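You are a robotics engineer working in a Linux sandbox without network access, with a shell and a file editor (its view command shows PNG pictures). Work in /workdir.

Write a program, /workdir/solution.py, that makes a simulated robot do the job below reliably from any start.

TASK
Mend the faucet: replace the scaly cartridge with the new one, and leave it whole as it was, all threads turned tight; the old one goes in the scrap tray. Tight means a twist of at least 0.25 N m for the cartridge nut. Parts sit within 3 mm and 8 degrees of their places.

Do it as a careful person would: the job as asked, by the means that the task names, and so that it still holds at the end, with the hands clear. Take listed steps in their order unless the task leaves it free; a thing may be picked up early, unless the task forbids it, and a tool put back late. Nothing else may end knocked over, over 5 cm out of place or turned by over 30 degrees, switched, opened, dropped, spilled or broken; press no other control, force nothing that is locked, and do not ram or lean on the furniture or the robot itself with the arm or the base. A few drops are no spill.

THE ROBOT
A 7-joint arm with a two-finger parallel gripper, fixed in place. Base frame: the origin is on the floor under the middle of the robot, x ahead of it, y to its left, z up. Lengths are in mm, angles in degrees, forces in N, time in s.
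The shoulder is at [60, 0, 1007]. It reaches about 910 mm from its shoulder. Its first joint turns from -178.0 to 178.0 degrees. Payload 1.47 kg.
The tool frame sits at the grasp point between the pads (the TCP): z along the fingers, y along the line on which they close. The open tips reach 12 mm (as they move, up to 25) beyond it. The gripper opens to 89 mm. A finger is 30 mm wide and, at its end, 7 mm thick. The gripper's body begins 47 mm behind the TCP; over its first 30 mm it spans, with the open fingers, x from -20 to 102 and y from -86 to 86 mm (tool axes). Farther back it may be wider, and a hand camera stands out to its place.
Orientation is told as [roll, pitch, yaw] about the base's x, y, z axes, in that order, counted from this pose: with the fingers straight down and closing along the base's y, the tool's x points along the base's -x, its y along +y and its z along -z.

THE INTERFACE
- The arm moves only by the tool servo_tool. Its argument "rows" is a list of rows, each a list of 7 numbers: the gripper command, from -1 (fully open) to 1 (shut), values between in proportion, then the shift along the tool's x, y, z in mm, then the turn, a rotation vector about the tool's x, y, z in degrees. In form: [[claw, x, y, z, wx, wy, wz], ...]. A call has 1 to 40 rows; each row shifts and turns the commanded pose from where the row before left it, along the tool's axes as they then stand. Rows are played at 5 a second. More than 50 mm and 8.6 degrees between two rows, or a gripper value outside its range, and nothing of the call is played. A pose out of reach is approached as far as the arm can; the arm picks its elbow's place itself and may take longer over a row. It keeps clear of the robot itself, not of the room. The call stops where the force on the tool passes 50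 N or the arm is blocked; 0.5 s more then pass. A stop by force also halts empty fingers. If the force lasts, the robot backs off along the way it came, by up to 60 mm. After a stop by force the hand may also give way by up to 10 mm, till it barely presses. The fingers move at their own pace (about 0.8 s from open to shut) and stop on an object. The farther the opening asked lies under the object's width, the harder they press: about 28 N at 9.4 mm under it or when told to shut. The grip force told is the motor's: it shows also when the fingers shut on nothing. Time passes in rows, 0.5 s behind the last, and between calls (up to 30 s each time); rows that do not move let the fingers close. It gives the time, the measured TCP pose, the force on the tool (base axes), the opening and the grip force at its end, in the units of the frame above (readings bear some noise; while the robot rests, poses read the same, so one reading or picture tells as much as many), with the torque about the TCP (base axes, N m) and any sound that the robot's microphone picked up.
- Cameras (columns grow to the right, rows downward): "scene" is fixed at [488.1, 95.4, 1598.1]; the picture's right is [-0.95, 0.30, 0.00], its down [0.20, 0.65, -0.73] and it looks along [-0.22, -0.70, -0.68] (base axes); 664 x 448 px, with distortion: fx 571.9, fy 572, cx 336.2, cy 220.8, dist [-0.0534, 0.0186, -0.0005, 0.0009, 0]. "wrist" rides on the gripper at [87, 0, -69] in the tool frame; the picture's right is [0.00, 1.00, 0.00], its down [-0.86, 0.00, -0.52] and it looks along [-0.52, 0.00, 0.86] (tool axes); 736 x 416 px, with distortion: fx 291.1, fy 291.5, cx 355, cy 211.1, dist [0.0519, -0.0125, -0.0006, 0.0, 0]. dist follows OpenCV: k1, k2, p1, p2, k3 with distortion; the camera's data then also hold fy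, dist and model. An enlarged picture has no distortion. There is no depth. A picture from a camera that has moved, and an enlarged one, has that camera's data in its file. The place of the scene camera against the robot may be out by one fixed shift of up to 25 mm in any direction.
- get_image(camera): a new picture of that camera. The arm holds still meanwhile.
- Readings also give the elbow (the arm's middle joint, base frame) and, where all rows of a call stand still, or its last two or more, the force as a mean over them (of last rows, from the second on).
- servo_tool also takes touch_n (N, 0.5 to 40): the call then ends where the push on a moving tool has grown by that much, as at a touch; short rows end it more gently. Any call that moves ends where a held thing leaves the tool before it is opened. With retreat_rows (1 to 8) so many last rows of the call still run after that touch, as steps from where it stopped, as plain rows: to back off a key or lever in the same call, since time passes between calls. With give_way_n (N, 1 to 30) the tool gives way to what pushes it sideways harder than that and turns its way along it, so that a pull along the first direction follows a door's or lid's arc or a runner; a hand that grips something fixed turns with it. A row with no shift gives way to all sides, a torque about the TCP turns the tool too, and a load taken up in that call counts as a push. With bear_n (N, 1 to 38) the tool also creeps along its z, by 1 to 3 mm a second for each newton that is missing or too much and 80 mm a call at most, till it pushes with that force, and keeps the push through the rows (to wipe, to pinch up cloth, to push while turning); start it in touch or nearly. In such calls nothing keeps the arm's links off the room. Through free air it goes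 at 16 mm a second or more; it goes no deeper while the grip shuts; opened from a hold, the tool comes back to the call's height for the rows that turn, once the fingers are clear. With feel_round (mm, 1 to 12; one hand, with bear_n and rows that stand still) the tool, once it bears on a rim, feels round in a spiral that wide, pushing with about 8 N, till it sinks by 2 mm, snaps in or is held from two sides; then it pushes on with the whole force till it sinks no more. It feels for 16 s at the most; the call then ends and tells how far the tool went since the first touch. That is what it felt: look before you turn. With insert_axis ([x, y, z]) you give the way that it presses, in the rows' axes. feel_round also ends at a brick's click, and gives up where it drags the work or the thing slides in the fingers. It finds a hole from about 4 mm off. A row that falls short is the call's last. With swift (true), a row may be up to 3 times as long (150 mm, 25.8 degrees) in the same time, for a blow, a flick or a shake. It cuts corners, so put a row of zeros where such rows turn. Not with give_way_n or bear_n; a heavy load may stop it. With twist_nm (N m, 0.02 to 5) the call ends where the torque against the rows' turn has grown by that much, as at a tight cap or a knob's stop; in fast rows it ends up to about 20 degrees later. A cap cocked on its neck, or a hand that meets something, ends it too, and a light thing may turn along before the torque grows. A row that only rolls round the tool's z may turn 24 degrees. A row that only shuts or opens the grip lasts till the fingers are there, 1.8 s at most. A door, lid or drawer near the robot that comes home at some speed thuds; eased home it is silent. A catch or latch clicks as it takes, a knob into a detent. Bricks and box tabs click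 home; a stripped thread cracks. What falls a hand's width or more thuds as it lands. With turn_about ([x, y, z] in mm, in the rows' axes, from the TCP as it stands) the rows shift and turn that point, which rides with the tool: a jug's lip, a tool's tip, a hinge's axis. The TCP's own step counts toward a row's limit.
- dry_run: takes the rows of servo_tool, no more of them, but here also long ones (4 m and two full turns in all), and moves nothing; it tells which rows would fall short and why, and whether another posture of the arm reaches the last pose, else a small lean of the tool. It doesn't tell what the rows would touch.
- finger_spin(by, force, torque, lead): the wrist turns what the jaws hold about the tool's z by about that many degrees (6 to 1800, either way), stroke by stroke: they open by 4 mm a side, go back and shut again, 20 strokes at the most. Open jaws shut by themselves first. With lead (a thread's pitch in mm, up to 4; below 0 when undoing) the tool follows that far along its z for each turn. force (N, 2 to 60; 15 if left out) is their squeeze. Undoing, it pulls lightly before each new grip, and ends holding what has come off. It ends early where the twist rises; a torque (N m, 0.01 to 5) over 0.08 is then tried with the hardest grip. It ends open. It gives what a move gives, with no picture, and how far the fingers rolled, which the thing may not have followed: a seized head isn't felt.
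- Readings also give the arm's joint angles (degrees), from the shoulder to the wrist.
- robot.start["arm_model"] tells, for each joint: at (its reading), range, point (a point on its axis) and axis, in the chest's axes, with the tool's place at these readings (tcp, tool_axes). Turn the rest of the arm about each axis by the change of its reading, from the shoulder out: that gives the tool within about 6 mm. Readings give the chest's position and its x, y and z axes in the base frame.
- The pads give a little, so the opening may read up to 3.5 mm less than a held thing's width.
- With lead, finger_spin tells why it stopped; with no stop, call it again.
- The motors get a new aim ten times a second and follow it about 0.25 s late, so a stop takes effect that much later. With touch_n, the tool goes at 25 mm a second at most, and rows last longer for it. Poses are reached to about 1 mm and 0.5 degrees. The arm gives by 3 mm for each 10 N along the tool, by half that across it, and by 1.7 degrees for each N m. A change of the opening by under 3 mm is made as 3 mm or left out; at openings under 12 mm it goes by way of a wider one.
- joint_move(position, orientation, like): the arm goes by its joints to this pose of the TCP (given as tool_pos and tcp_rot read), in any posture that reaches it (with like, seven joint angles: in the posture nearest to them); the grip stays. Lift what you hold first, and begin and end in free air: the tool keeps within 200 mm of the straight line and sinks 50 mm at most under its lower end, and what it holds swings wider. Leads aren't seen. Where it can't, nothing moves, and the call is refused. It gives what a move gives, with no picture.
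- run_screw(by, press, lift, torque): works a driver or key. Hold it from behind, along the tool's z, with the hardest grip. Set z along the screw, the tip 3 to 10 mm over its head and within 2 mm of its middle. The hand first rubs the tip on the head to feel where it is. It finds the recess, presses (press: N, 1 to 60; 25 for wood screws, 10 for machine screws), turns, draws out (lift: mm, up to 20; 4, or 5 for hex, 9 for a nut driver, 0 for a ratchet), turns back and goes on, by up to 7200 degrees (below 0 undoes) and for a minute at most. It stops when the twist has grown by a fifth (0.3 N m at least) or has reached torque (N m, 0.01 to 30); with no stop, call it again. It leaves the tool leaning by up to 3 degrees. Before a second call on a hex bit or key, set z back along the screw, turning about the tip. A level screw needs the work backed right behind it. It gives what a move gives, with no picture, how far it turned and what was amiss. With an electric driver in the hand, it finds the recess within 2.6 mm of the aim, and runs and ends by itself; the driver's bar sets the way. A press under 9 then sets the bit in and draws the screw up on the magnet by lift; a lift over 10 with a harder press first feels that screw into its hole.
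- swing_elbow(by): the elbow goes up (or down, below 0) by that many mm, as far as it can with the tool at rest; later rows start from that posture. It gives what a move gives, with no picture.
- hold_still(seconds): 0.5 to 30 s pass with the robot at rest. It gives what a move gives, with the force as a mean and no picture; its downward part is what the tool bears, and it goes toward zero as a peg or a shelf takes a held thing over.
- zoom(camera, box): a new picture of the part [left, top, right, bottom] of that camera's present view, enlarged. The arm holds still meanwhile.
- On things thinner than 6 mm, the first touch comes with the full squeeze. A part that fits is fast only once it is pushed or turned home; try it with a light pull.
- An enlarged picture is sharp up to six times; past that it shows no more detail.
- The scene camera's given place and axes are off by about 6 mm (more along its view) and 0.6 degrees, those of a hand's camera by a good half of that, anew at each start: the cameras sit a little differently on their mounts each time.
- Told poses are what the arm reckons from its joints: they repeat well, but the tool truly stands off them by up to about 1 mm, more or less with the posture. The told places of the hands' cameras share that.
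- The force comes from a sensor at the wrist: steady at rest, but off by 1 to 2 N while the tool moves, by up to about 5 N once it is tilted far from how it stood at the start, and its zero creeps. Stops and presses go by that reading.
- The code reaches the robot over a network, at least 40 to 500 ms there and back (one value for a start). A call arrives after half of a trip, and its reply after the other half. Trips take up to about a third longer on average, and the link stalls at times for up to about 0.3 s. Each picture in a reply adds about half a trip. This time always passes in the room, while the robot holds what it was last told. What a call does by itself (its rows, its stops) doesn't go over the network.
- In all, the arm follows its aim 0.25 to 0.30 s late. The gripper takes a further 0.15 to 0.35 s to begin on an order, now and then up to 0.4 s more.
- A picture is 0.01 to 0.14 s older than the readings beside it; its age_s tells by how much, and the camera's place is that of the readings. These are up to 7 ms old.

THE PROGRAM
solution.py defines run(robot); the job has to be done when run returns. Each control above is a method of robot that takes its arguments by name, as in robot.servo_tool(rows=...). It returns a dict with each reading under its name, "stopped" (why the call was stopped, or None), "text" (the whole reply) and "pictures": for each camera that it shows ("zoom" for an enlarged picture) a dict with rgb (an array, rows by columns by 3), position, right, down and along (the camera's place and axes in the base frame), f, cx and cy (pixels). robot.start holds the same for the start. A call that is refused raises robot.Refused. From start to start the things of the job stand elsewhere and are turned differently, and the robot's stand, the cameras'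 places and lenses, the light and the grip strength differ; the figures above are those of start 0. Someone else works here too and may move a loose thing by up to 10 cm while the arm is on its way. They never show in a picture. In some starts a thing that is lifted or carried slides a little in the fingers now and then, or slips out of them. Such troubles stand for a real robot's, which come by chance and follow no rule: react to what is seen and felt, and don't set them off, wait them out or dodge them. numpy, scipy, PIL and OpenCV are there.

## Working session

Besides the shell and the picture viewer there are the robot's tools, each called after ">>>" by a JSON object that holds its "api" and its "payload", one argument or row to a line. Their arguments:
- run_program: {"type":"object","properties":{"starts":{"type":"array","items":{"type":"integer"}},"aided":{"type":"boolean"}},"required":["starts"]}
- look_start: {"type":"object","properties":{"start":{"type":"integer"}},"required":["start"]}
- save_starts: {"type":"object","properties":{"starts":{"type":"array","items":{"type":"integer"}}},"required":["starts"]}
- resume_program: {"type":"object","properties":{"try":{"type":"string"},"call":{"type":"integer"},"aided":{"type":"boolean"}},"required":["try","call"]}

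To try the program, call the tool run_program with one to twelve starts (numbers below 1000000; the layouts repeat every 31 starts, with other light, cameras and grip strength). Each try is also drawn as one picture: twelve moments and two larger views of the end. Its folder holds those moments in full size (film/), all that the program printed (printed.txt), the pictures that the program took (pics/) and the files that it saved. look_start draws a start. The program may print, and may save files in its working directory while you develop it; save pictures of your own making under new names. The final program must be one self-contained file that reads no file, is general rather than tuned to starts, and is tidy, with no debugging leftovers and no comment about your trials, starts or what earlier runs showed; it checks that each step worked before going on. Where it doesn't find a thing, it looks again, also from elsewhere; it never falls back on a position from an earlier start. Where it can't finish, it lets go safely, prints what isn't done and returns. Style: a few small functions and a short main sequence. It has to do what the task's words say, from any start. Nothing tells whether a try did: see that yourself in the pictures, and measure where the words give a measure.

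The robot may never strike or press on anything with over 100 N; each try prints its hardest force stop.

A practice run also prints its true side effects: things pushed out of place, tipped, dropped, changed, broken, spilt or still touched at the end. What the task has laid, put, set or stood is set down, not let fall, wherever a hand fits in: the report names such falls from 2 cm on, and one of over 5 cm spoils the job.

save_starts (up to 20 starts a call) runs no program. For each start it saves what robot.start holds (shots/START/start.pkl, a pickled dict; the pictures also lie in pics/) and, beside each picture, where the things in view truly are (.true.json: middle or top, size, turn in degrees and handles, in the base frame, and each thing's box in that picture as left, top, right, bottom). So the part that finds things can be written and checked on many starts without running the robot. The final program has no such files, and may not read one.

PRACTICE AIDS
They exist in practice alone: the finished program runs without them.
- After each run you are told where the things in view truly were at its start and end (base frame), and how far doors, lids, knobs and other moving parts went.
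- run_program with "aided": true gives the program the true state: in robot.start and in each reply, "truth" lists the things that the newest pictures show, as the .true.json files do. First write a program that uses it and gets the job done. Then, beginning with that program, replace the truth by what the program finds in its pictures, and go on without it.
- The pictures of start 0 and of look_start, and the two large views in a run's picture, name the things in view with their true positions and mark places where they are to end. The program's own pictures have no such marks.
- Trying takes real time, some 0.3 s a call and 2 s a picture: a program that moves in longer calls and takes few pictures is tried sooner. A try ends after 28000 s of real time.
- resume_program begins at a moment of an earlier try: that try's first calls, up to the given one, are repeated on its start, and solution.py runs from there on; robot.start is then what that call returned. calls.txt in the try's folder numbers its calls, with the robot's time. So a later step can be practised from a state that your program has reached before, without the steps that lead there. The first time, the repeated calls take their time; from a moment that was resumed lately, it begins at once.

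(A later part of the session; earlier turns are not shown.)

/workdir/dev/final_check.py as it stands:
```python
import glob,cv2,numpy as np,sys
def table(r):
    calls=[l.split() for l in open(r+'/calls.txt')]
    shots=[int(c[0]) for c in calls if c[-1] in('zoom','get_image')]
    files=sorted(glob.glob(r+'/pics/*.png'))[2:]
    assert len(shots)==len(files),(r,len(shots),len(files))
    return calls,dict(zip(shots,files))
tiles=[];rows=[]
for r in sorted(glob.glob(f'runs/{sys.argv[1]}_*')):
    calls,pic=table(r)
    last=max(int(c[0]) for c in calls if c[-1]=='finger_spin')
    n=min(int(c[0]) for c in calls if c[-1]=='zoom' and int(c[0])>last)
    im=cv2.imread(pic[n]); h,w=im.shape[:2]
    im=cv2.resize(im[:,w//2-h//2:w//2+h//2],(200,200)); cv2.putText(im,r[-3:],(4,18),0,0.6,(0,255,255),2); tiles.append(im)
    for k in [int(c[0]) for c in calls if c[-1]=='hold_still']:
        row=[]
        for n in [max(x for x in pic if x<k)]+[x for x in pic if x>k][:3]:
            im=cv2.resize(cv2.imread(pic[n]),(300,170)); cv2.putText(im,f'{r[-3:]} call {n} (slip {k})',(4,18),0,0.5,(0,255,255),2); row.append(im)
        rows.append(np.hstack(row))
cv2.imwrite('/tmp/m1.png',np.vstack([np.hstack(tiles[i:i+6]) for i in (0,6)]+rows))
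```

View /tmp/m1.png

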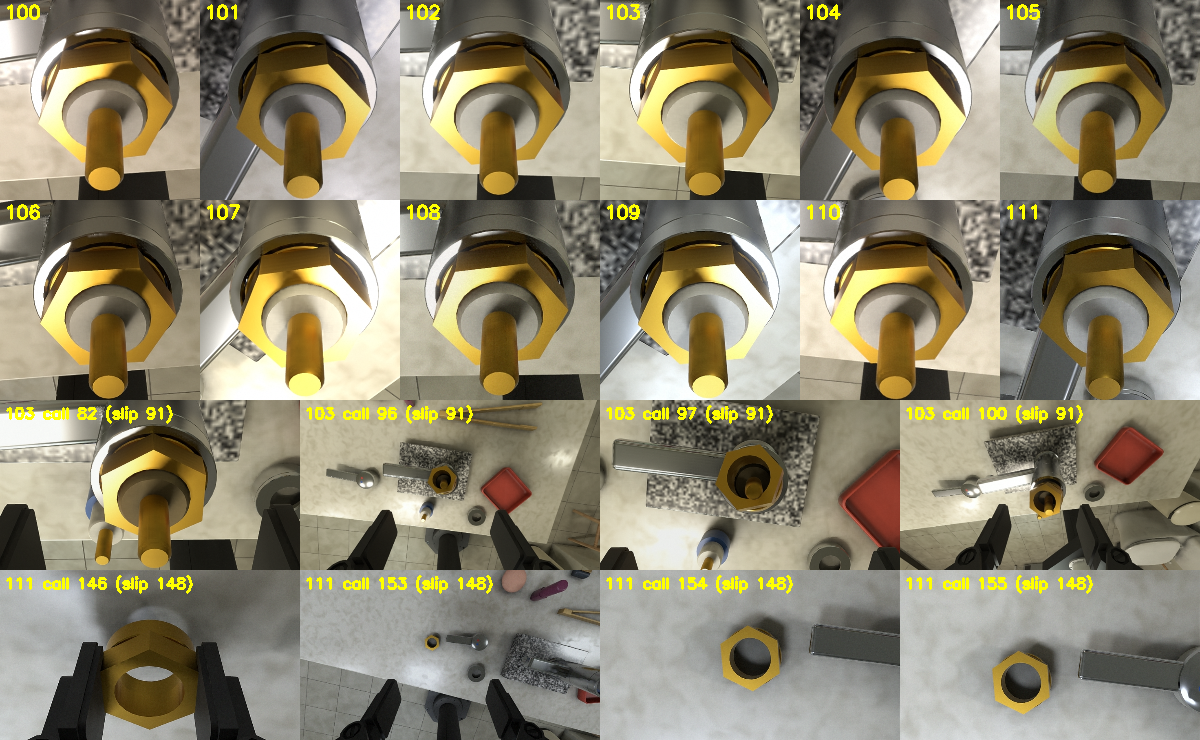

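>>> {"api": "run_program", "payload": {
  "starts": [112,113,114,115,116,117,118,119,120,121,122,123]
}}

```text
start 112: the program ran to its end; ended at 560 s after 232 calls; force stops 0; side effects: none; picture: runs/037_start112/film.png
truly, at the start (base frame, mm): new cartridge middle [429.0, -394.0, 860.0], turned 110.0 degrees; faucet handle middle [564.0, -405.0, 983.0], turned -135.0 degrees; cover ring middle [541.0, -428.0, 960.0], turned -135.0 degrees; mixer scrap top [339.0, -541.0, 824.0], turned -154.0 degrees; scrap tray middle [339.0, -541.0, 831.0], turned -154.0 degrees
truly, at the end (base frame, mm): faucet handle middle [565.0, -405.0, 983.0], turned -135.0 degrees; cover ring middle [541.0, -428.0, 960.0], turned 143.0 degrees; scaly cartridge middle [340.0, -541.0, 864.0], turned -167.0 degrees; mixer scrap top [339.0, -541.0, 824.0], turned -154.0 degrees; scrap tray middle [339.0, -541.0, 831.0], turned -154.0 degrees; spare faucet body middle [561.0, -408.0, 886.0], turned -135.0 degrees; towel tongs middle [578.0, -585.0, 828.0], turned -135.0 degrees; sprung arm of the tongs middle [586.0, -614.0, 828.0], turned to 12.0 degrees (shut 0.0, open 12.0); hair dryer middle [656.0, -756.0, 853.0], turned -135.0 degrees; hair dryer switch middle [624.0, -797.0, 872.0], slid to 0.0 (shut 0.0, open 18.0); lipstick cap middle [721.0, -467.0, 871.0], turned -135.0 degrees; right bench drawer middle [575.0, -500.0, 669.0], slid to 0.0 (shut 0.0, open 400.0); lipstick middle [721.0, -467.0, 853.0], turned -135.0 degrees
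truly, parts that move: sprung arm of the tongs turns from 0 (shut) to 12 (open) degrees: 12 at the start, 12 to 12 on the way, 12 at the end; straightener arm turns from -9 (shut) to 0 (open) degrees: -9 at the start, -9 to -9 on the way, -9 at the end; hair dryer switch slides from 0 (shut) to 18 (open) mm: 0 at the start, 0 to 0 on the way, 0 at the end; right bench drawer slides from 0 (shut) to 400 (open) mm: 0 at the start, 0 to 0 on the way, 0 at the end
The faucet is mended and the old cartridge is in the scrap tray.

start 113: the program ran to its end; ended at 549 s after 221 calls; force stops 0; side effects: none; picture: runs/037_start113/film.png
truly, at the start (base frame, mm): new cartridge middle [341.0, -453.0, 860.0], turned -145.0 degrees; faucet handle middle [493.0, -405.0, 983.0], turned -135.0 degrees; cover ring middle [470.0, -428.0, 960.0], turned -135.0 degrees; mixer scrap top [375.0, -566.0, 824.0], turned -65.0 degrees
truly, at the end (base frame, mm): faucet handle middle [493.0, -404.0, 983.0], turned -134.0 degrees; cover ring middle [470.0, -428.0, 960.0], turned -128.0 degrees; scaly cartridge middle [376.0, -566.0, 864.0], turned -151.0 degrees; mixer scrap top [375.0, -566.0, 824.0], turned -65.0 degrees; scrap tray middle [375.0, -566.0, 831.0], turned -65.0 degrees; towel tongs middle [507.0, -585.0, 828.0], turned -135.0 degrees; sprung arm of the tongs middle [516.0, -614.0, 828.0], turned to 12.0 degrees (shut 0.0, open 12.0); spare faucet body middle [490.0, -407.0, 886.0], turned -134.0 degrees; hair dryer middle [585.0, -756.0, 853.0], turned -135.0 degrees; hair dryer switch middle [553.0, -797.0, 872.0], slid to 0.0 (shut 0.0, open 18.0); lipstick cap middle [651.0, -467.0, 871.0], turned -135.0 degrees; lipstick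 middle [651.0, -467.0, 853.0], turned -135.0 degrees; right bench drawer middle [504.0, -500.0, 669.0], slid to 0.0 (shut 0.0, open 400.0); straightener arm middle [724.0, -646.0, 872.0], turned to -9.0 degrees (shut -9.0, open 0.0); makeup sponge middle [711.0, -428.0, 834.0]; hair straightener middle [737.0, -659.0, 837.0], turned -135.0 degrees
truly, parts that move: sprung arm of the tongs turns from 0 (shut) to 12 (open) degrees: 12 at the start, 12 to 12 on the way, 12 at the end; straightener arm turns from -9 (shut) to 0 (open) degrees: -9 at the start, -9 to -9 on the way, -9 at the end; makeup mirror head turns from 0 (shut) to 35 (open) degrees: -0 at the start, -0 to -0 on the way, -0 at the end; right bench drawer slides from 0 (shut) to 400 (open) mm: 0 at the start, 0 to 0 on the way, 0 at the end; hair dryer switch slides from 0 (shut) to 18 (open) mm: 0 at the start, 0 to 0 on the way, 0 at the end
The faucet is mended and the old cartridge is in the scrap tray.

start 114: the program ran to its end; ended at 546 s after 220 calls; force stops 0; side effects: none; picture: runs/037_start114/film.png
truly, at the start (base frame, mm): new cartridge middle [267.0, -380.0, 860.0], turned -111.0 degrees; faucet handle middle [423.0, -405.0, 983.0], turned -135.0 degrees; cover ring middle [400.0, -428.0, 960.0], turned -135.0 degrees; mixer scrap top [257.0, -543.0, 824.0], turned -140.0 degrees; scrap tray middle [257.0, -543.0, 831.0], turned -140.0 degrees
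truly, at the end (base frame, mm): faucet handle middle [422.0, -405.0, 984.0], turned -135.0 degrees; cover ring middle [399.0, -428.0, 960.0], turned -120.0 degrees; scaly cartridge middle [258.0, -542.0, 864.0], turned -155.0 degrees; mixer scrap top [257.0, -543.0, 824.0], turned -140.0 degrees; scrap tray middle [257.0, -543.0, 831.0], turned -140.0 degrees; towel tongs middle [436.0, -585.0, 828.0], turned -135.0 degrees; spare faucet body middle [420.0, -407.0, 886.0], turned -135.0 degrees; sprung arm of the tongs middle [445.0, -614.0, 828.0], turned to 12.0 degrees (shut 0.0, open 12.0); hair dryer middle [515.0, -756.0, 853.0], turned -135.0 degrees; lipstick cap middle [580.0, -467.0, 871.0], turned -135.0 degrees; hair dryer switch middle [482.0, -797.0, 872.0], slid to 0.0 (shut 0.0, open 18.0); lipstick middle [580.0, -467.0, 853.0], turned -135.0 degrees; right bench drawer middle [433.0, -500.0, 669.0], slid to 0.0 (shut 0.0, open 400.0); straightener arm middle [653.0, -646.0, 872.0], turned to -9.0 degrees (shut -9.0, open 0.0); makeup sponge middle [640.0, -428.0, 834.0]
truly, parts that move: sprung arm of the tongs turns from 0 (shut) to 12 (open) degrees: 12 at the start, 12 to 12 on the way, 12 at the end; straightener arm turns from -9 (shut) to 0 (open) degrees: -9 at the start, -9 to -9 on the way, -9 at the end; right bench drawer slides from 0 (shut) to 400 (open) mm: 0 at the start, 0 to 0 on the way, 0 at the end; hair dryer switch slides from 0 (shut) to 18 (open) mm: 0 at the start, 0 to 0 on the way, 0 at the end
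The faucet is mended and the old cartridge is in the scrap tray.

start 115: the program ran to its end; ended at 587 s after 221 calls; force stops 0; side effects: none; picture: runs/037_start115/film.png
truly, at the start (base frame, mm): new cartridge middle [471.0, -520.0, 860.0], turned -22.0 degrees; faucet handle middle [599.0, -369.0, 983.0], turned -135.0 degrees; cover ring middle [576.0, -392.0, 960.0], turned -135.0 degrees; mixer scrap top [402.0, -433.0, 824.0], turned -95.0 degrees; spare faucet body middle [597.0, -372.0, 886.0], turned -135.0 degrees; scrap tray middle [402.0, -433.0, 831.0], turned -95.0 degrees
truly, at the end (base frame, mm): faucet handle middle [599.0, -369.0, 983.0], turned -133.0 degrees; cover ring middle [576.0, -392.0, 960.0], turned -119.0 degrees; scaly cartridge middle [402.0, -432.0, 864.0], turned -156.0 degrees; mixer scrap top [397.0, -431.0, 824.0], turned -95.0 degrees; scrap tray middle [397.0, -431.0, 831.0], turned -95.0 degrees; spare faucet body middle [597.0, -372.0, 886.0], turned -135.0 degrees; lipstick cap middle [757.0, -431.0, 871.0], turned -135.0 degrees; lipstick middle [757.0, -431.0, 853.0], turned -135.0 degrees
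truly, parts that move: sprung arm of the tongs turns from 0 (shut) to 12 (open) degrees: 12 at the start, 12 to 12 on the way, 12 at the end; straightener arm turns from -9 (shut) to 0 (open) degrees: -9 at the start, -9 to -9 on the way, -9 at the end; makeup mirror head turns from 0 (shut) to 35 (open) degrees: -0 at the start, -0 to -0 on the way, -0 at the end; hair dryer switch slides from 0 (shut) to 18 (open) mm: 0 at the start, 0 to 0 on the way, 0 at the end
The faucet is mended and the old cartridge is in the scrap tray.

start 116: the program ran to its end; ended at 623 s after 238 calls; force stops 0; side effects: none; picture: runs/037_start116/film.png
truly, at the start (base frame, mm): new cartridge middle [456.0, -490.0, 860.0], turned 3.0 degrees; faucet handle middle [564.0, -405.0, 983.0], turned -135.0 degrees; cover ring middle [541.0, -428.0, 960.0], turned -135.0 degrees; mixer scrap top [337.0, -555.0, 824.0], turned 9.0 degrees
truly, at the end (base frame, mm): faucet handle middle [564.0, -405.0, 983.0], turned -135.0 degrees; cover ring middle [541.0, -428.0, 960.0], turned 143.0 degrees; scaly cartridge middle [338.0, -555.0, 864.0], turned -154.0 degrees; mixer scrap top [337.0, -555.0, 824.0], turned 9.0 degrees; scrap tray middle [337.0, -555.0, 831.0], turned 9.0 degrees; towel tongs middle [578.0, -585.0, 828.0], turned -135.0 degrees; spare faucet body middle [561.0, -407.0, 886.0], turned -135.0 degrees; sprung arm of the tongs middle [586.0, -614.0, 828.0], turned to 12.0 degrees (shut 0.0, open 12.0); hair dryer middle [656.0, -756.0, 853.0], turned -135.0 degrees; hair dryer switch middle [624.0, -797.0, 872.0], slid to 0.0 (shut 0.0, open 18.0); lipstick cap middle [721.0, -467.0, 871.0], turned -135.0 degrees; right bench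 drawer middle [575.0, -500.0, 669.0], slid to 0.0 (shut 0.0, open 400.0); lipstick middle [721.0, -467.0, 853.0], turned -135.0 degrees
truly, parts that move: sprung arm of the tongs turns from 0 (shut) to 12 (open) degrees: 12 at the start, 12 to 12 on the way, 12 at the end; straightener arm turns from -9 (shut) to 0 (open) degrees: -9 at the start, -9 to -9 on the way, -9 at the end; makeup mirror head turns from 0 (shut) to 35 (open) degrees: -0 at the start, -0 to -0 on the way, -0 at the end; right bench drawer slides from 0 (shut) to 400 (open) mm: 0 at the start, 0 to 0 on the way, 0 at the end; hair dryer switch slides from 0 (shut) to 18 (open) mm: 0 at the start, 0 to 0 on the way, 0 at the end
The faucet is mended and the old cartridge is in the scrap tray.

start 117: the program ran to its end; ended at 548 s after 219 calls; force stops 0; side effects: none; picture: runs/037_start117/film.png
truly, at the start (base frame, mm): new cartridge middle [340.0, -317.0, 860.0], turned -80.0 degrees; faucet handle middle [458.0, -369.0, 983.0], turned -135.0 degrees; cover ring middle [435.0, -392.0, 960.0], turned -135.0 degrees; mixer scrap top [298.0, -448.0, 824.0], turned 27.0 degrees; spare faucet body middle [455.0, -372.0, 886.0], turned -135.0 degrees
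truly, at the end (base frame, mm): faucet handle middle [457.0, -370.0, 983.0], turned -135.0 degrees; cover ring middle [435.0, -393.0, 960.0], turned -167.0 degrees; scaly cartridge middle [299.0, -450.0, 864.0], turned -138.0 degrees; mixer scrap top [298.0, -448.0, 824.0], turned 27.0 degrees; scrap tray middle [298.0, -448.0, 831.0], turned 27.0 degrees; spare faucet body middle [455.0, -372.0, 886.0], turned -135.0 degrees; towel tongs middle [472.0, -549.0, 828.0], turned -135.0 degrees; sprung arm of the tongs middle [480.0, -578.0, 828.0], turned to 12.0 degrees (shut 0.0, open 12.0); hair dryer middle [550.0, -721.0, 853.0], turned -135.0 degrees
truly, parts that move: sprung arm of the tongs turns from 0 (shut) to 12 (open) degrees: 12 at the start, 12 to 12 on the way, 12 at the end; straightener arm turns from -9 (shut) to 0 (open) degrees: -9 at the start, -9 to -9 on the way, -9 at the end; makeup mirror head turns from 0 (shut) to 35 (open) degrees: -0 at the start, -0 to -0 on the way, -0 at the end; hair dryer switch slides from 0 (shut) to 18 (open) mm: 0 at the start, 0 to 0 on the way, 0 at the end
The faucet is mended and the old cartridge is in the scrap tray.

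start 118: the program ran to its end; ended at 625 s after 222 calls; force stops 0; side effects: none; picture: runs/037_start118/film.png
truly, at the start (base frame, mm): new cartridge middle [311.0, -531.0, 860.0], turned 117.0 degrees; faucet handle middle [458.0, -440.0, 983.0], turned -135.0 degrees; cover ring middle [435.0, -463.0, 960.0], turned -135.0 degrees; mixer scrap top [264.0, -637.0, 824.0], turned -142.0 degrees; spare faucet body middle [455.0, -443.0, 886.0], turned -135.0 degrees
truly, at the end (base frame, mm): faucet handle middle [458.0, -440.0, 983.0], turned -135.0 degrees; cover ring middle [435.0, -463.0, 960.0], turned 166.0 degrees; scaly cartridge middle [266.0, -632.0, 864.0], turned -162.0 degrees; mixer scrap top [264.0, -637.0, 824.0], turned -142.0 degrees; scrap tray middle [264.0, -637.0, 831.0], turned -142.0 degrees; towel tongs middle [472.0, -620.0, 828.0], turned -135.0 degrees; sprung arm of the tongs middle [480.0, -649.0, 828.0], turned to 12.0 degrees (shut 0.0, open 12.0); spare faucet body middle [455.0, -443.0, 886.0], turned -135.0 degrees; hair dryer middle [550.0, -791.0, 853.0], turned -135.0 degrees; hair dryer switch middle [518.0, -832.0, 872.0], slid to 0.0 (shut 0.0, open 18.0); lipstick cap middle [615.0, -502.0, 871.0], turned -135.0 degrees; lipstick middle [615.0, -502.0, 853.0], turned -135.0 degrees; right bench drawer middle [469.0, -536.0, 669.0], slid to 0.0 (shut 0.0, open 400.0); straightener arm middle [688.0, -681.0, 872.0], turned to -9.0 degrees (shut -9.0, open 0.0)
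truly, parts that move: sprung arm of the tongs turns from 0 (shut) to 12 (open) degrees: 12 at the start, 12 to 12 on the way, 12 at the end; straightener arm turns from -9 (shut) to 0 (open) degrees: -9 at the start, -9 to -9 on the way, -9 at the end; right bench drawer slides from 0 (shut) to 400 (open) mm: 0 at the start, 0 to 0 on the way, 0 at the end; hair dryer switch slides from 0 (shut) to 18 (open) mm: 0 at the start, 0 to 0 on the way, 0 at the end
The faucet is mended and the old cartridge is in the scrap tray.

start 119: the program ran to its end; ended at 592 s after 219 calls; force stops 0; side effects: none; picture: runs/037_start119/film.png
truly, at the start (base frame, mm): new cartridge middle [344.0, -320.0, 860.0], turned 141.0 degrees; faucet handle middle [458.0, -369.0, 983.0], turned -135.0 degrees; cover ring middle [435.0, -392.0, 960.0], turned -135.0 degrees; mixer scrap top [336.0, -534.0, 824.0], turned -60.0 degrees; spare faucet body middle [455.0, -372.0, 886.0], turned -135.0 degrees
truly, at the end (base frame, mm): faucet handle middle [458.0, -369.0, 983.0], turned -135.0 degrees; cover ring middle [435.0, -392.0, 960.0], turned -128.0 degrees; scaly cartridge middle [337.0, -533.0, 864.0], turned -151.0 degrees; mixer scrap top [336.0, -534.0, 824.0], turned -60.0 degrees; scrap tray middle [336.0, -534.0, 831.0], turned -60.0 degrees; towel tongs middle [472.0, -549.0, 828.0], turned -135.0 degrees; sprung arm of the tongs middle [480.0, -578.0, 828.0], turned to 12.0 degrees (shut 0.0, open 12.0); spare faucet body middle [455.0, -372.0, 886.0], turned -135.0 degrees; hair dryer middle [550.0, -721.0, 853.0], turned -135.0 degrees; hair dryer switch middle [518.0, -761.0, 872.0], slid to 0.0 (shut 0.0, open 18.0); lipstick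 cap middle [615.0, -431.0, 871.0], turned -135.0 degrees; lipstick middle [615.0, -431.0, 853.0], turned -135.0 degrees; right bench drawer middle [469.0, -465.0, 669.0], slid to 0.0 (shut 0.0, open 400.0); straightener arm middle [688.0, -610.0, 872.0], turned to -9.0 degrees (shut -9.0, open 0.0); makeup sponge middle [675.0, -392.0, 834.0]; hair straightener middle [702.0, -624.0, 837.0], turned -135.0 degrees
truly, parts that move: sprung arm of the tongs turns from 0 (shut) to 12 (open) degrees: 12 at the start, 12 to 12 on the way, 12 at the end; straightener arm turns from -9 (shut) to 0 (open) degrees: -9 at the start, -9 to -9 on the way, -9 at the end; right bench drawer slides from 0 (shut) to 400 (open) mm: 0 at the start, 0 to 0 on the way, 0 at the end; hair dryer switch slides from 0 (shut) to 18 (open) mm: 0 at the start, 0 to 0 on the way, 0 at the end
The faucet is mended and the old cartridge is in the scrap tray.

start 120: the program ran to its end; ended at 577 s after 220 calls; force stops 0; side effects: none; picture: runs/037_start120/film.png
truly, at the start (base frame, mm): new cartridge middle [395.0, -283.0, 860.0], turned -54.0 degrees; faucet handle middle [458.0, -369.0, 983.0], turned -135.0 degrees; cover ring middle [435.0, -392.0, 960.0], turned -135.0 degrees; mixer scrap top [307.0, -493.0, 824.0], turned -106.0 degrees; spare faucet body middle [455.0, -372.0, 886.0], turned -135.0 degrees; scrap tray middle [307.0, -493.0, 831.0], turned -106.0 degrees; lipstick cap middle [615.0, -431.0, 871.0], turned -135.0 degrees; towel tongs middle [472.0, -549.0, 828.0], turned -135.0 degrees; lipstick middle [615.0, -431.0, 853.0], turned -135.0 degrees; sprung arm of the tongs middle [480.0, -578.0, 828.0], turned to 12.0 degrees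 (shut 0.0, open 12.0)
truly, at the end (base frame, mm): faucet handle middle [457.0, -369.0, 984.0], turned -135.0 degrees; cover ring middle [435.0, -392.0, 960.0], turned -130.0 degrees; scaly cartridge middle [306.0, -492.0, 864.0], turned -153.0 degrees; mixer scrap top [307.0, -493.0, 824.0], turned -106.0 degrees; scrap tray middle [307.0, -493.0, 831.0], turned -106.0 degrees; spare faucet body middle [455.0, -372.0, 886.0], turned -135.0 degrees; towel tongs middle [472.0, -549.0, 828.0], turned -135.0 degrees; sprung arm of the tongs middle [480.0, -578.0, 828.0], turned to 12.0 degrees (shut 0.0, open 12.0); hair dryer middle [550.0, -721.0, 853.0], turned -135.0 degrees; lipstick cap middle [615.0, -431.0, 871.0], turned -135.0 degrees; lipstick middle [615.0, -431.0, 853.0], turned -135.0 degrees; hair dryer switch middle [518.0, -761.0, 872.0], slid to 0.0 (shut 0.0, open 18.0); right bench drawer middle [469.0, -465.0, 669.0], slid to 0.0 (shut 0.0, open 400.0); makeup sponge middle [675.0, -392.0, 834.0]; straightener arm middle [688.0, -610.0, 872.0], turned to -9.0 degrees (shut -9.0, open 0.0)
truly, parts that move: sprung arm of the tongs turns from 0 (shut) to 12 (open) degrees: 12 at the start, 12 to 12 on the way, 12 at the end; straightener arm turns from -9 (shut) to 0 (open) degrees: -9 at the start, -9 to -9 on the way, -9 at the end; right bench drawer slides from 0 (shut) to 400 (open) mm: 0 at the start, 0 to 0 on the way, 0 at the end; hair dryer switch slides from 0 (shut) to 18 (open) mm: 0 at the start, 0 to 0 on the way, 0 at the end
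The faucet is mended and the old cartridge is in the scrap tray.

start 121: the program ran to its end; ended at 599 s after 221 calls; force stops 0; side effects: none; picture: runs/037_start121/film.png
truly, at the start (base frame, mm): new cartridge middle [351.0, -497.0, 860.0], turned 3.0 degrees; faucet handle middle [529.0, -440.0, 983.0], turned -135.0 degrees; cover ring middle [506.0, -463.0, 960.0], turned -135.0 degrees; mixer scrap top [412.0, -597.0, 824.0], turned -105.0 degrees
truly, at the end (base frame, mm): faucet handle middle [528.0, -440.0, 983.0], turned -135.0 degrees; cover ring middle [506.0, -463.0, 960.0], turned -165.0 degrees; scaly cartridge middle [412.0, -596.0, 864.0], turned -135.0 degrees; mixer scrap top [412.0, -597.0, 824.0], turned -105.0 degrees; scrap tray middle [412.0, -597.0, 831.0], turned -105.0 degrees; towel tongs middle [542.0, -620.0, 828.0], turned -135.0 degrees; sprung arm of the tongs middle [551.0, -649.0, 828.0], turned to 12.0 degrees (shut 0.0, open 12.0); spare faucet body middle [526.0, -443.0, 886.0], turned -135.0 degrees; hair dryer middle [621.0, -791.0, 853.0], turned -135.0 degrees
truly, parts that move: sprung arm of the tongs turns from 0 (shut) to 12 (open) degrees: 12 at the start, 12 to 12 on the way, 12 at the end; straightener arm turns from -9 (shut) to 0 (open) degrees: -9 at the start, -9 to -9 on the way, -9 at the end; makeup mirror head turns from 0 (shut) to 35 (open) degrees: -0 at the start, -0 to -0 on the way, -0 at the end; hair dryer switch slides from 0 (shut) to 18 (open) mm: 0 at the start, 0 to 0 on the way, 0 at the end
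The faucet is mended and the old cartridge is in the scrap tray.

start 122: the program ran to its end; ended at 588 s after 221 calls; force stops 0; side effects: none; picture: runs/037_start122/film.png
truly, at the start (base frame, mm): new cartridge middle [380.0, -302.0, 860.0], turned 139.0 degrees; faucet handle middle [493.0, -334.0, 983.0], turned -135.0 degrees; cover ring middle [470.0, -357.0, 960.0], turned -135.0 degrees; mixer scrap top [341.0, -534.0, 824.0], turned -103.0 degrees
truly, at the end (base frame, mm): faucet handle middle [493.0, -334.0, 983.0], turned -135.0 degrees; cover ring middle [470.0, -357.0, 960.0], turned -117.0 degrees; scaly cartridge middle [343.0, -530.0, 864.0], turned -151.0 degrees; mixer scrap top [341.0, -534.0, 824.0], turned -103.0 degrees; scrap tray middle [341.0, -534.0, 831.0], turned -103.0 degrees; towel tongs middle [507.0, -514.0, 828.0], turned -135.0 degrees; sprung arm of the tongs middle [516.0, -543.0, 828.0], turned to 12.0 degrees (shut 0.0, open 12.0); spare faucet body middle [491.0, -337.0, 886.0], turned -135.0 degrees; hair dryer middle [585.0, -685.0, 853.0], turned -135.0 degrees
truly, parts that move: sprung arm of the tongs turns from 0 (shut) to 12 (open) degrees: 12 at the start, 12 to 12 on the way, 12 at the end; straightener arm turns from -9 (shut) to 0 (open) degrees: -9 at the start, -9 to -9 on the way, -9 at the end; hair dryer switch slides from 0 (shut) to 18 (open) mm: 0 at the start, 0 to 0 on the way, 0 at the end
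The faucet is mended and the old cartridge is in the scrap tray.

start 123: the program ran to its end; ended at 631 s after 224 calls; force stops 0; side effects: none; picture: runs/037_start123/film.png
truly, at the start (base frame, mm): new cartridge middle [350.0, -524.0, 860.0], turned 172.0 degrees; faucet handle middle [493.0, -475.0, 983.0], turned -135.0 degrees; cover ring middle [470.0, -498.0, 960.0], turned -135.0 degrees; mixer scrap top [287.0, -619.0, 824.0], turned -161.0 degrees; spare faucet body middle [491.0, -478.0, 886.0], turned -135.0 degrees
truly, at the end (base frame, mm): faucet handle middle [493.0, -476.0, 983.0], turned -134.0 degrees; cover ring middle [470.0, -498.0, 960.0], turned 174.0 degrees; scaly cartridge middle [288.0, -618.0, 864.0], turned -144.0 degrees; mixer scrap top [287.0, -619.0, 824.0], turned -161.0 degrees; scrap tray middle [287.0, -619.0, 831.0], turned -161.0 degrees; spare faucet body middle [491.0, -478.0, 886.0], turned -135.0 degrees
truly, parts that move: sprung arm of the tongs turns from 0 (shut) to 12 (open) degrees: 12 at the start, 12 to 12 on the way, 12 at the end; straightener arm turns from -9 (shut) to 0 (open) degrees: -9 at the start, -9 to -9 on the way, -9 at the end; makeup mirror head turns from 0 (shut) to 35 (open) degrees: -0 at the start, -0 to -0 on the way, -0 at the end; hair dryer switch slides from 0 (shut) to 18 (open) mm: 0 at the start, 0 to 0 on the way, 0 at the end
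The faucet is mended and the old cartridge is in the scrap tray.
```

```bash
cd /workdir; rm -f /tmp/m1.png; python dev/final_check.py 037; for r in runs/037*; do echo -n "$(basename $r | cut -c10-): spins $(grep -c finger_spin $r/calls.txt) waits $(grep -c hold_still $r/calls.txt); "; done
```

```text
112: spins 4 waits 0; 113: spins 4 waits 0; 114: spins 4 waits 0; 115: spins 4 waits 0; 116: spins 4 waits 1; 117: spins 4 waits 0; 118: spins 4 waits 0; 119: spins 4 waits 0; 120: spins 4 waits 0; 121: spins 4 waits 0; 122: spins 4 waits 0; 123: spins 4 waits 1; 
```

>>> {"api": "run_program", "payload": {
  "starts": [124,125,126,127,128,129,130]
}}

```text
start 124: the program ran to its end; ended at 613 s after 228 calls; force stops 0; side effects: none; picture: runs/038_start124/film.png
truly, at the start (base frame, mm): new cartridge middle [335.0, -475.0, 860.0], turned -81.0 degrees; faucet handle middle [529.0, -440.0, 983.0], turned -135.0 degrees; cover ring middle [506.0, -463.0, 960.0], turned -135.0 degrees; mixer scrap top [344.0, -638.0, 824.0], turned -106.0 degrees; spare faucet body middle [526.0, -443.0, 886.0], turned -135.0 degrees
truly, at the end (base frame, mm): faucet handle middle [528.0, -440.0, 983.0], turned -135.0 degrees; cover ring middle [505.0, -463.0, 960.0], turned -129.0 degrees; scaly cartridge middle [341.0, -637.0, 864.0], turned -156.0 degrees; mixer scrap top [344.0, -638.0, 824.0], turned -106.0 degrees; scrap tray middle [344.0, -638.0, 831.0], turned -106.0 degrees; towel tongs middle [542.0, -620.0, 828.0], turned -135.0 degrees; sprung arm of the tongs middle [551.0, -649.0, 828.0], turned to 12.0 degrees (shut 0.0, open 12.0); spare faucet body middle [526.0, -442.0, 886.0], turned -135.0 degrees; hair dryer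 middle [621.0, -791.0, 853.0], turned -135.0 degrees; hair dryer switch middle [588.0, -832.0, 872.0], slid to 0.0 (shut 0.0, open 18.0)
truly, parts that move: sprung arm of the tongs turns from 0 (shut) to 12 (open) degrees: 12 at the start, 12 to 12 on the way, 12 at the end; makeup mirror head turns from 0 (shut) to 35 (open) degrees: -0 at the start, -0 to -0 on the way, -0 at the end; straightener arm turns from -9 (shut) to 0 (open) degrees: -9 at the start, -9 to -9 on the way, -9 at the end; hair dryer switch slides from 0 (shut) to 18 (open) mm: 0 at the start, 0 to 0 on the way, 0 at the end
The faucet is mended and the old cartridge is in the scrap tray.

start 125: the program ran to its end; ended at 594 s after 240 calls; force stops 0; side effects: none; picture: runs/038_start125/film.png
truly, at the start (base frame, mm): new cartridge middle [481.0, -329.0, 860.0], turned -175.0 degrees; faucet handle middle [599.0, -369.0, 983.0], turned -135.0 degrees; cover ring middle [576.0, -392.0, 960.0], turned -135.0 degrees; mixer scrap top [410.0, -525.0, 824.0], turned -78.0 degrees
truly, at the end (base frame, mm): faucet handle middle [598.0, -368.0, 984.0], turned -134.0 degrees; cover ring middle [576.0, -392.0, 960.0], turned -178.0 degrees; scaly cartridge middle [411.0, -523.0, 864.0], turned -158.0 degrees; mixer scrap top [410.0, -525.0, 824.0], turned -78.0 degrees; scrap tray middle [410.0, -525.0, 831.0], turned -78.0 degrees; towel tongs middle [613.0, -549.0, 828.0], turned -135.0 degrees; sprung arm of the tongs middle [622.0, -578.0, 828.0], turned to 12.0 degrees (shut 0.0, open 12.0); spare faucet body middle [596.0, -372.0, 886.0], turned -135.0 degrees; hair dryer middle [691.0, -721.0, 853.0], turned -135.0 degrees
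truly, parts that move: sprung arm of the tongs turns from 0 (shut) to 12 (open) degrees: 12 at the start, 12 to 12 on the way, 12 at the end; straightener arm turns from -9 (shut) to 0 (open) degrees: -9 at the start, -9 to -9 on the way, -9 at the end; makeup mirror head turns from 0 (shut) to 35 (open) degrees: -0 at the start, -0 to -0 on the way, -0 at the end; hair dryer switch slides from 0 (shut) to 18 (open) mm: 0 at the start, 0 to 0 on the way, 0 at the end
The faucet is mended and the old cartridge is in the scrap tray.

start 126: the program ran to its end; ended at 574 s after 219 calls; force stops 0; side effects: none; picture: runs/038_start126/film.png
truly, at the start (base frame, mm): new cartridge middle [354.0, -535.0, 860.0], turned 24.0 degrees; faucet handle middle [493.0, -475.0, 983.0], turned -135.0 degrees; cover ring middle [470.0, -498.0, 960.0], turned -135.0 degrees; mixer scrap top [265.0, -652.0, 824.0], turned -62.0 degrees
truly, at the end (base frame, mm): faucet handle middle [493.0, -476.0, 983.0], turned -135.0 degrees; cover ring middle [470.0, -498.0, 960.0], turned 161.0 degrees; scaly cartridge middle [268.0, -651.0, 864.0], turned -163.0 degrees; mixer scrap top [265.0, -652.0, 824.0], turned -62.0 degrees; scrap tray middle [265.0, -652.0, 831.0], turned -62.0 degrees; spare faucet body middle [491.0, -478.0, 886.0], turned -135.0 degrees
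truly, parts that move: sprung arm of the tongs turns from 0 (shut) to 12 (open) degrees: 12 at the start, 12 to 12 on the way, 12 at the end; hair dryer switch slides from 0 (shut) to 18 (open) mm: 0 at the start, 0 to 0 on the way, 0 at the end; straightener arm turns from -9 (shut) to 0 (open) degrees: -9 at the start, -9 to -9 on the way, -9 at the end; makeup mirror head turns from 0 (shut) to 35 (open) degrees: -0 at the start, -0 to -0 on the way, -0 at the end
The faucet is mended and the old cartridge is in the scrap tray.

start 127: the program ran to its end; ended at 558 s after 219 calls; force stops 0; side effects: none; picture: runs/038_start127/film.png
truly, at the start (base frame, mm): new cartridge middle [453.0, -269.0, 860.0], turned 37.0 degrees; faucet handle middle [564.0, -334.0, 983.0], turned -135.0 degrees; cover ring middle [541.0, -357.0, 960.0], turned -135.0 degrees; mixer scrap top [392.0, -474.0, 824.0], turned 123.0 degrees; spare faucet body middle [561.0, -337.0, 886.0], turned -135.0 degrees; scrap tray middle [392.0, -474.0, 831.0], turned 123.0 degrees
truly, at the end (base frame, mm): faucet handle middle [563.0, -334.0, 983.0], turned -135.0 degrees; cover ring middle [541.0, -357.0, 960.0], turned 149.0 degrees; scaly cartridge middle [391.0, -475.0, 864.0], turned -158.0 degrees; mixer scrap top [392.0, -474.0, 824.0], turned 123.0 degrees; scrap tray middle [392.0, -474.0, 831.0], turned 123.0 degrees; towel tongs middle [578.0, -514.0, 828.0], turned -135.0 degrees; spare faucet body middle [561.0, -337.0, 886.0], turned -135.0 degrees; sprung arm of the tongs middle [586.0, -543.0, 828.0], turned to 12.0 degrees (shut 0.0, open 12.0); hair dryer middle [656.0, -685.0, 853.0], turned -135.0 degrees; lipstick cap middle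 [721.0, -396.0, 871.0], turned -135.0 degrees
truly, parts that move: sprung arm of the tongs turns from 0 (shut) to 12 (open) degrees: 12 at the start, 12 to 12 on the way, 12 at the end; straightener arm turns from -9 (shut) to 0 (open) degrees: -9 at the start, -9 to -9 on the way, -9 at the end; hair dryer switch slides from 0 (shut) to 18 (open) mm: 0 at the start, 0 to 0 on the way, 0 at the end
The faucet is mended and the old cartridge is in the scrap tray.

start 128: the program ran to its end; ended at 566 s after 222 calls; force stops 0; side effects: none; picture: runs/038_start128/film.png
truly, at the start (base frame, mm): new cartridge middle [402.0, -354.0, 860.0], turned -88.0 degrees; faucet handle middle [493.0, -405.0, 983.0], turned -135.0 degrees; cover ring middle [470.0, -428.0, 960.0], turned -135.0 degrees; mixer scrap top [301.0, -584.0, 824.0], turned 159.0 degrees
truly, at the end (base frame, mm): faucet handle middle [494.0, -405.0, 983.0], turned -135.0 degrees; cover ring middle [470.0, -428.0, 960.0], turned -130.0 degrees; scaly cartridge middle [299.0, -584.0, 864.0], turned -142.0 degrees; mixer scrap top [301.0, -584.0, 824.0], turned 159.0 degrees; scrap tray middle [301.0, -584.0, 831.0], turned 159.0 degrees; towel tongs middle [507.0, -585.0, 828.0], turned -135.0 degrees; sprung arm of the tongs middle [516.0, -614.0, 828.0], turned to 12.0 degrees (shut 0.0, open 12.0); spare faucet body middle [491.0, -407.0, 886.0], turned -135.0 degrees; hair dryer middle [585.0, -756.0, 853.0], turned -135.0 degrees; hair dryer switch middle [553.0, -797.0, 872.0], slid to 0.0 (shut 0.0, open 18.0)
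truly, parts that move: sprung arm of the tongs turns from 0 (shut) to 12 (open) degrees: 12 at the start, 12 to 12 on the way, 12 at the end; straightener arm turns from -9 (shut) to 0 (open) degrees: -9 at the start, -9 to -9 on the way, -9 at the end; makeup mirror head turns from 0 (shut) to 35 (open) degrees: -0 at the start, -0 to -0 on the way, -0 at the end; hair dryer switch slides from 0 (shut) to 18 (open) mm: 0 at the start, 0 to 0 on the way, 0 at the end
The faucet is mended and the old cartridge is in the scrap tray.

start 129: the program ran to its end; ended at 595 s after 218 calls; force stops 0; side effects: none; picture: runs/038_start129/film.png
truly, at the start (base frame, mm): new cartridge middle [433.0, -360.0, 860.0], turned 129.0 degrees; faucet handle middle [529.0, -440.0, 983.0], turned -135.0 degrees; cover ring middle [506.0, -463.0, 960.0], turned -135.0 degrees; mixer scrap top [375.0, -548.0, 824.0], turned 21.0 degrees
truly, at the end (base frame, mm): faucet handle middle [529.0, -440.0, 983.0], turned -134.0 degrees; cover ring middle [506.0, -463.0, 960.0], turned -125.0 degrees; scaly cartridge middle [376.0, -548.0, 864.0], turned -151.0 degrees; mixer scrap top [375.0, -548.0, 824.0], turned 21.0 degrees; scrap tray middle [375.0, -548.0, 831.0], turned 21.0 degrees; spare faucet body middle [526.0, -443.0, 886.0], turned -135.0 degrees; towel tongs middle [542.0, -620.0, 828.0], turned -135.0 degrees; sprung arm of the tongs middle [551.0, -649.0, 828.0], turned to 12.0 degrees (shut 0.0, open 12.0); hair dryer middle [621.0, -791.0, 853.0], turned -135.0 degrees; lipstick cap middle [686.0, -502.0, 871.0], turned -135.0 degrees; lipstick middle [686.0, -502.0, 853.0], turned -135.0 degrees; hair dryer switch middle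 [588.0, -832.0, 872.0], slid to 0.0 (shut 0.0, open 18.0); right bench drawer middle [539.0, -536.0, 669.0], slid to 0.0 (shut 0.0, open 400.0); makeup sponge middle [746.0, -463.0, 834.0]; straightener arm middle [759.0, -681.0, 872.0], turned to -9.0 degrees (shut -9.0, open 0.0)
truly, parts that move: sprung arm of the tongs turns from 0 (shut) to 12 (open) degrees: 12 at the start, 12 to 12 on the way, 12 at the end; straightener arm turns from -9 (shut) to 0 (open) degrees: -9 at the start, -9 to -9 on the way, -9 at the end; right bench drawer slides from 0 (shut) to 400 (open) mm: 0 at the start, 0 to 0 on the way, 0 at the end; hair dryer switch slides from 0 (shut) to 18 (open) mm: 0 at the start, 0 to 0 on the way, 0 at the end
The faucet is mended and the old cartridge is in the scrap tray.

start 130: the program ran to its end; ended at 561 s after 220 calls; force stops 0; side effects: none; picture: runs/038_start130/film.png
truly, at the start (base frame, mm): new cartridge middle [459.0, -356.0, 860.0], turned -166.0 degrees; faucet handle middle [599.0, -369.0, 983.0], turned -135.0 degrees; cover ring middle [576.0, -392.0, 960.0], turned -135.0 degrees; mixer scrap top [415.0, -480.0, 824.0], turned -49.0 degrees
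truly, at the end (base frame, mm): faucet handle middle [599.0, -369.0, 983.0], turned -135.0 degrees; cover ring middle [576.0, -392.0, 960.0], turned -134.0 degrees; scaly cartridge middle [424.0, -488.0, 864.0], turned -159.0 degrees; mixer scrap top [415.0, -480.0, 824.0], turned -49.0 degrees; scrap tray middle [415.0, -480.0, 831.0], turned -49.0 degrees; spare faucet body middle [597.0, -372.0, 886.0], turned -135.0 degrees; towel tongs middle [613.0, -549.0, 828.0], turned -135.0 degrees; sprung arm of the tongs middle [622.0, -579.0, 828.0], turned to 12.0 degrees (shut 0.0, open 12.0); hair dryer middle [691.0, -721.0, 853.0], turned -135.0 degrees; lipstick cap middle [757.0, -431.0, 871.0], turned -135.0 degrees; lipstick middle [757.0, -431.0, 853.0], turned -135.0 degrees; hair dryer switch middle [659.0, -761.0, 872.0], slid to 0.0 (shut 0.0, open 18.0); right bench drawer middle [610.0, -465.0, 669.0], slid to 0.0 (shut 0.0, open 400.0); makeup sponge middle [817.0, -392.0, 834.0]; straightener arm middle [830.0, -610.0, 872.0], turned to -9.0 degrees (shut -9.0, open 0.0)
truly, parts that move: sprung arm of the tongs turns from 0 (shut) to 12 (open) degrees: 12 at the start, 12 to 12 on the way, 12 at the end; straightener arm turns from -9 (shut) to 0 (open) degrees: -9 at the start, -9 to -9 on the way, -9 at the end; makeup mirror head turns from 0 (shut) to 35 (open) degrees: -0 at the start, -0 to -0 on the way, -0 at the end; right bench drawer slides from 0 (shut) to 400 (open) mm: 0 at the start, 0 to 0 on the way, 0 at the end; hair dryer switch slides from 0 (shut) to 18 (open) mm: 0 at the start, 0 to 0 on the way, 0 at the end
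The faucet is mended and the old cartridge is in the scrap tray.
```

```bash
cd /workdir; sed -i "s/f'runs\/{sys.argv\[1\]}_\*'/f'runs\/{sys.argv[1]}_*'/; s/^cv2.imwrite.*/tiles+=[tiles[0]*0]*(-len(tiles)%10); tiles=[cv2.resize(t,(120,120),interpolation=cv2.INTER_AREA) for t in tiles]\ncv2.imwrite('\/tmp\/m1.png',np.vstack([np.hstack(tiles[i:i+10]) for i in range(0,len(tiles),10)]+rows))/" dev/final_check.py; rm -f /tmp/m1.png; python dev/final_check.py '03[78]'; for r in runs/038*; do echo -n "$(basename $r | cut -c10-): spins $(grep -c finger_spin $r/calls.txt) waits $(grep -c hold_still $r/calls.txt); "; done; echo; md5sum solution.py runs/03[678]*/solution.py | cut -c1-32 | uniq -c
```

```text
124: spins 4 waits 0; 125: spins 4 waits 1; 126: spins 4 waits 0; 127: spins 4 waits 0; 128: spins 4 waits 0; 129: spins 4 waits 0; 130: spins 4 waits 0; 
     32 69501159f38e35b79edab89422d7cb26
```

View /tmp/m1.png

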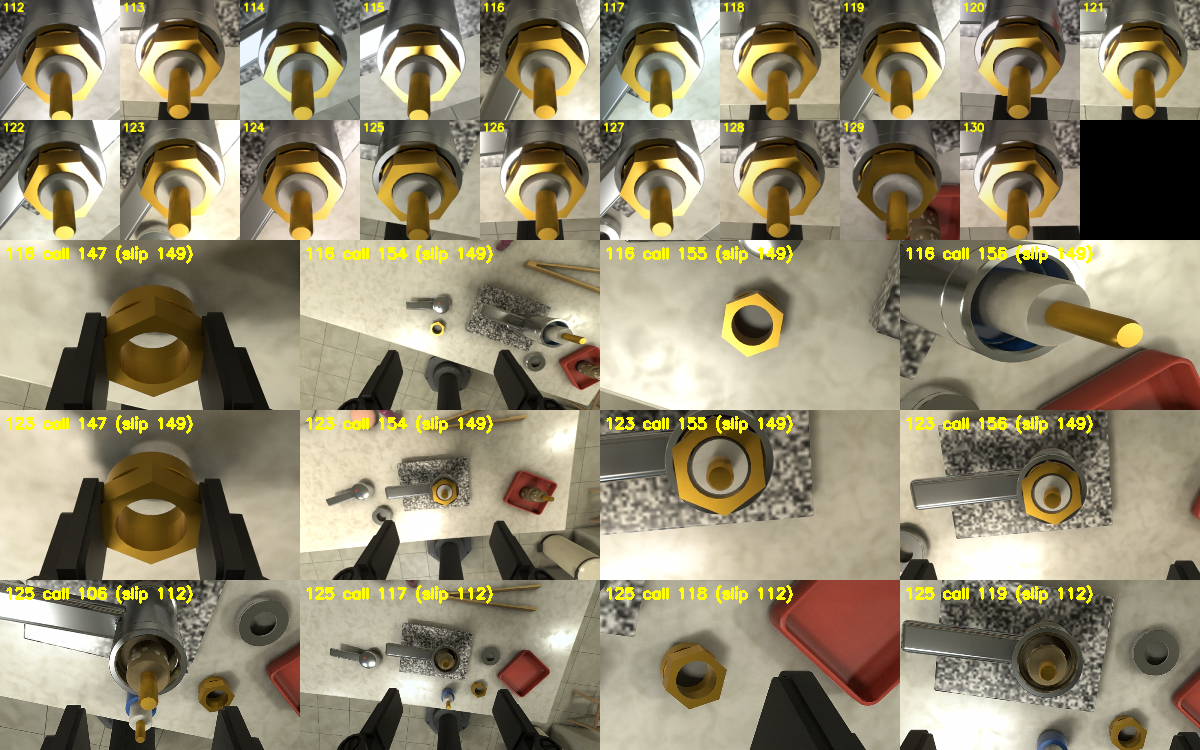

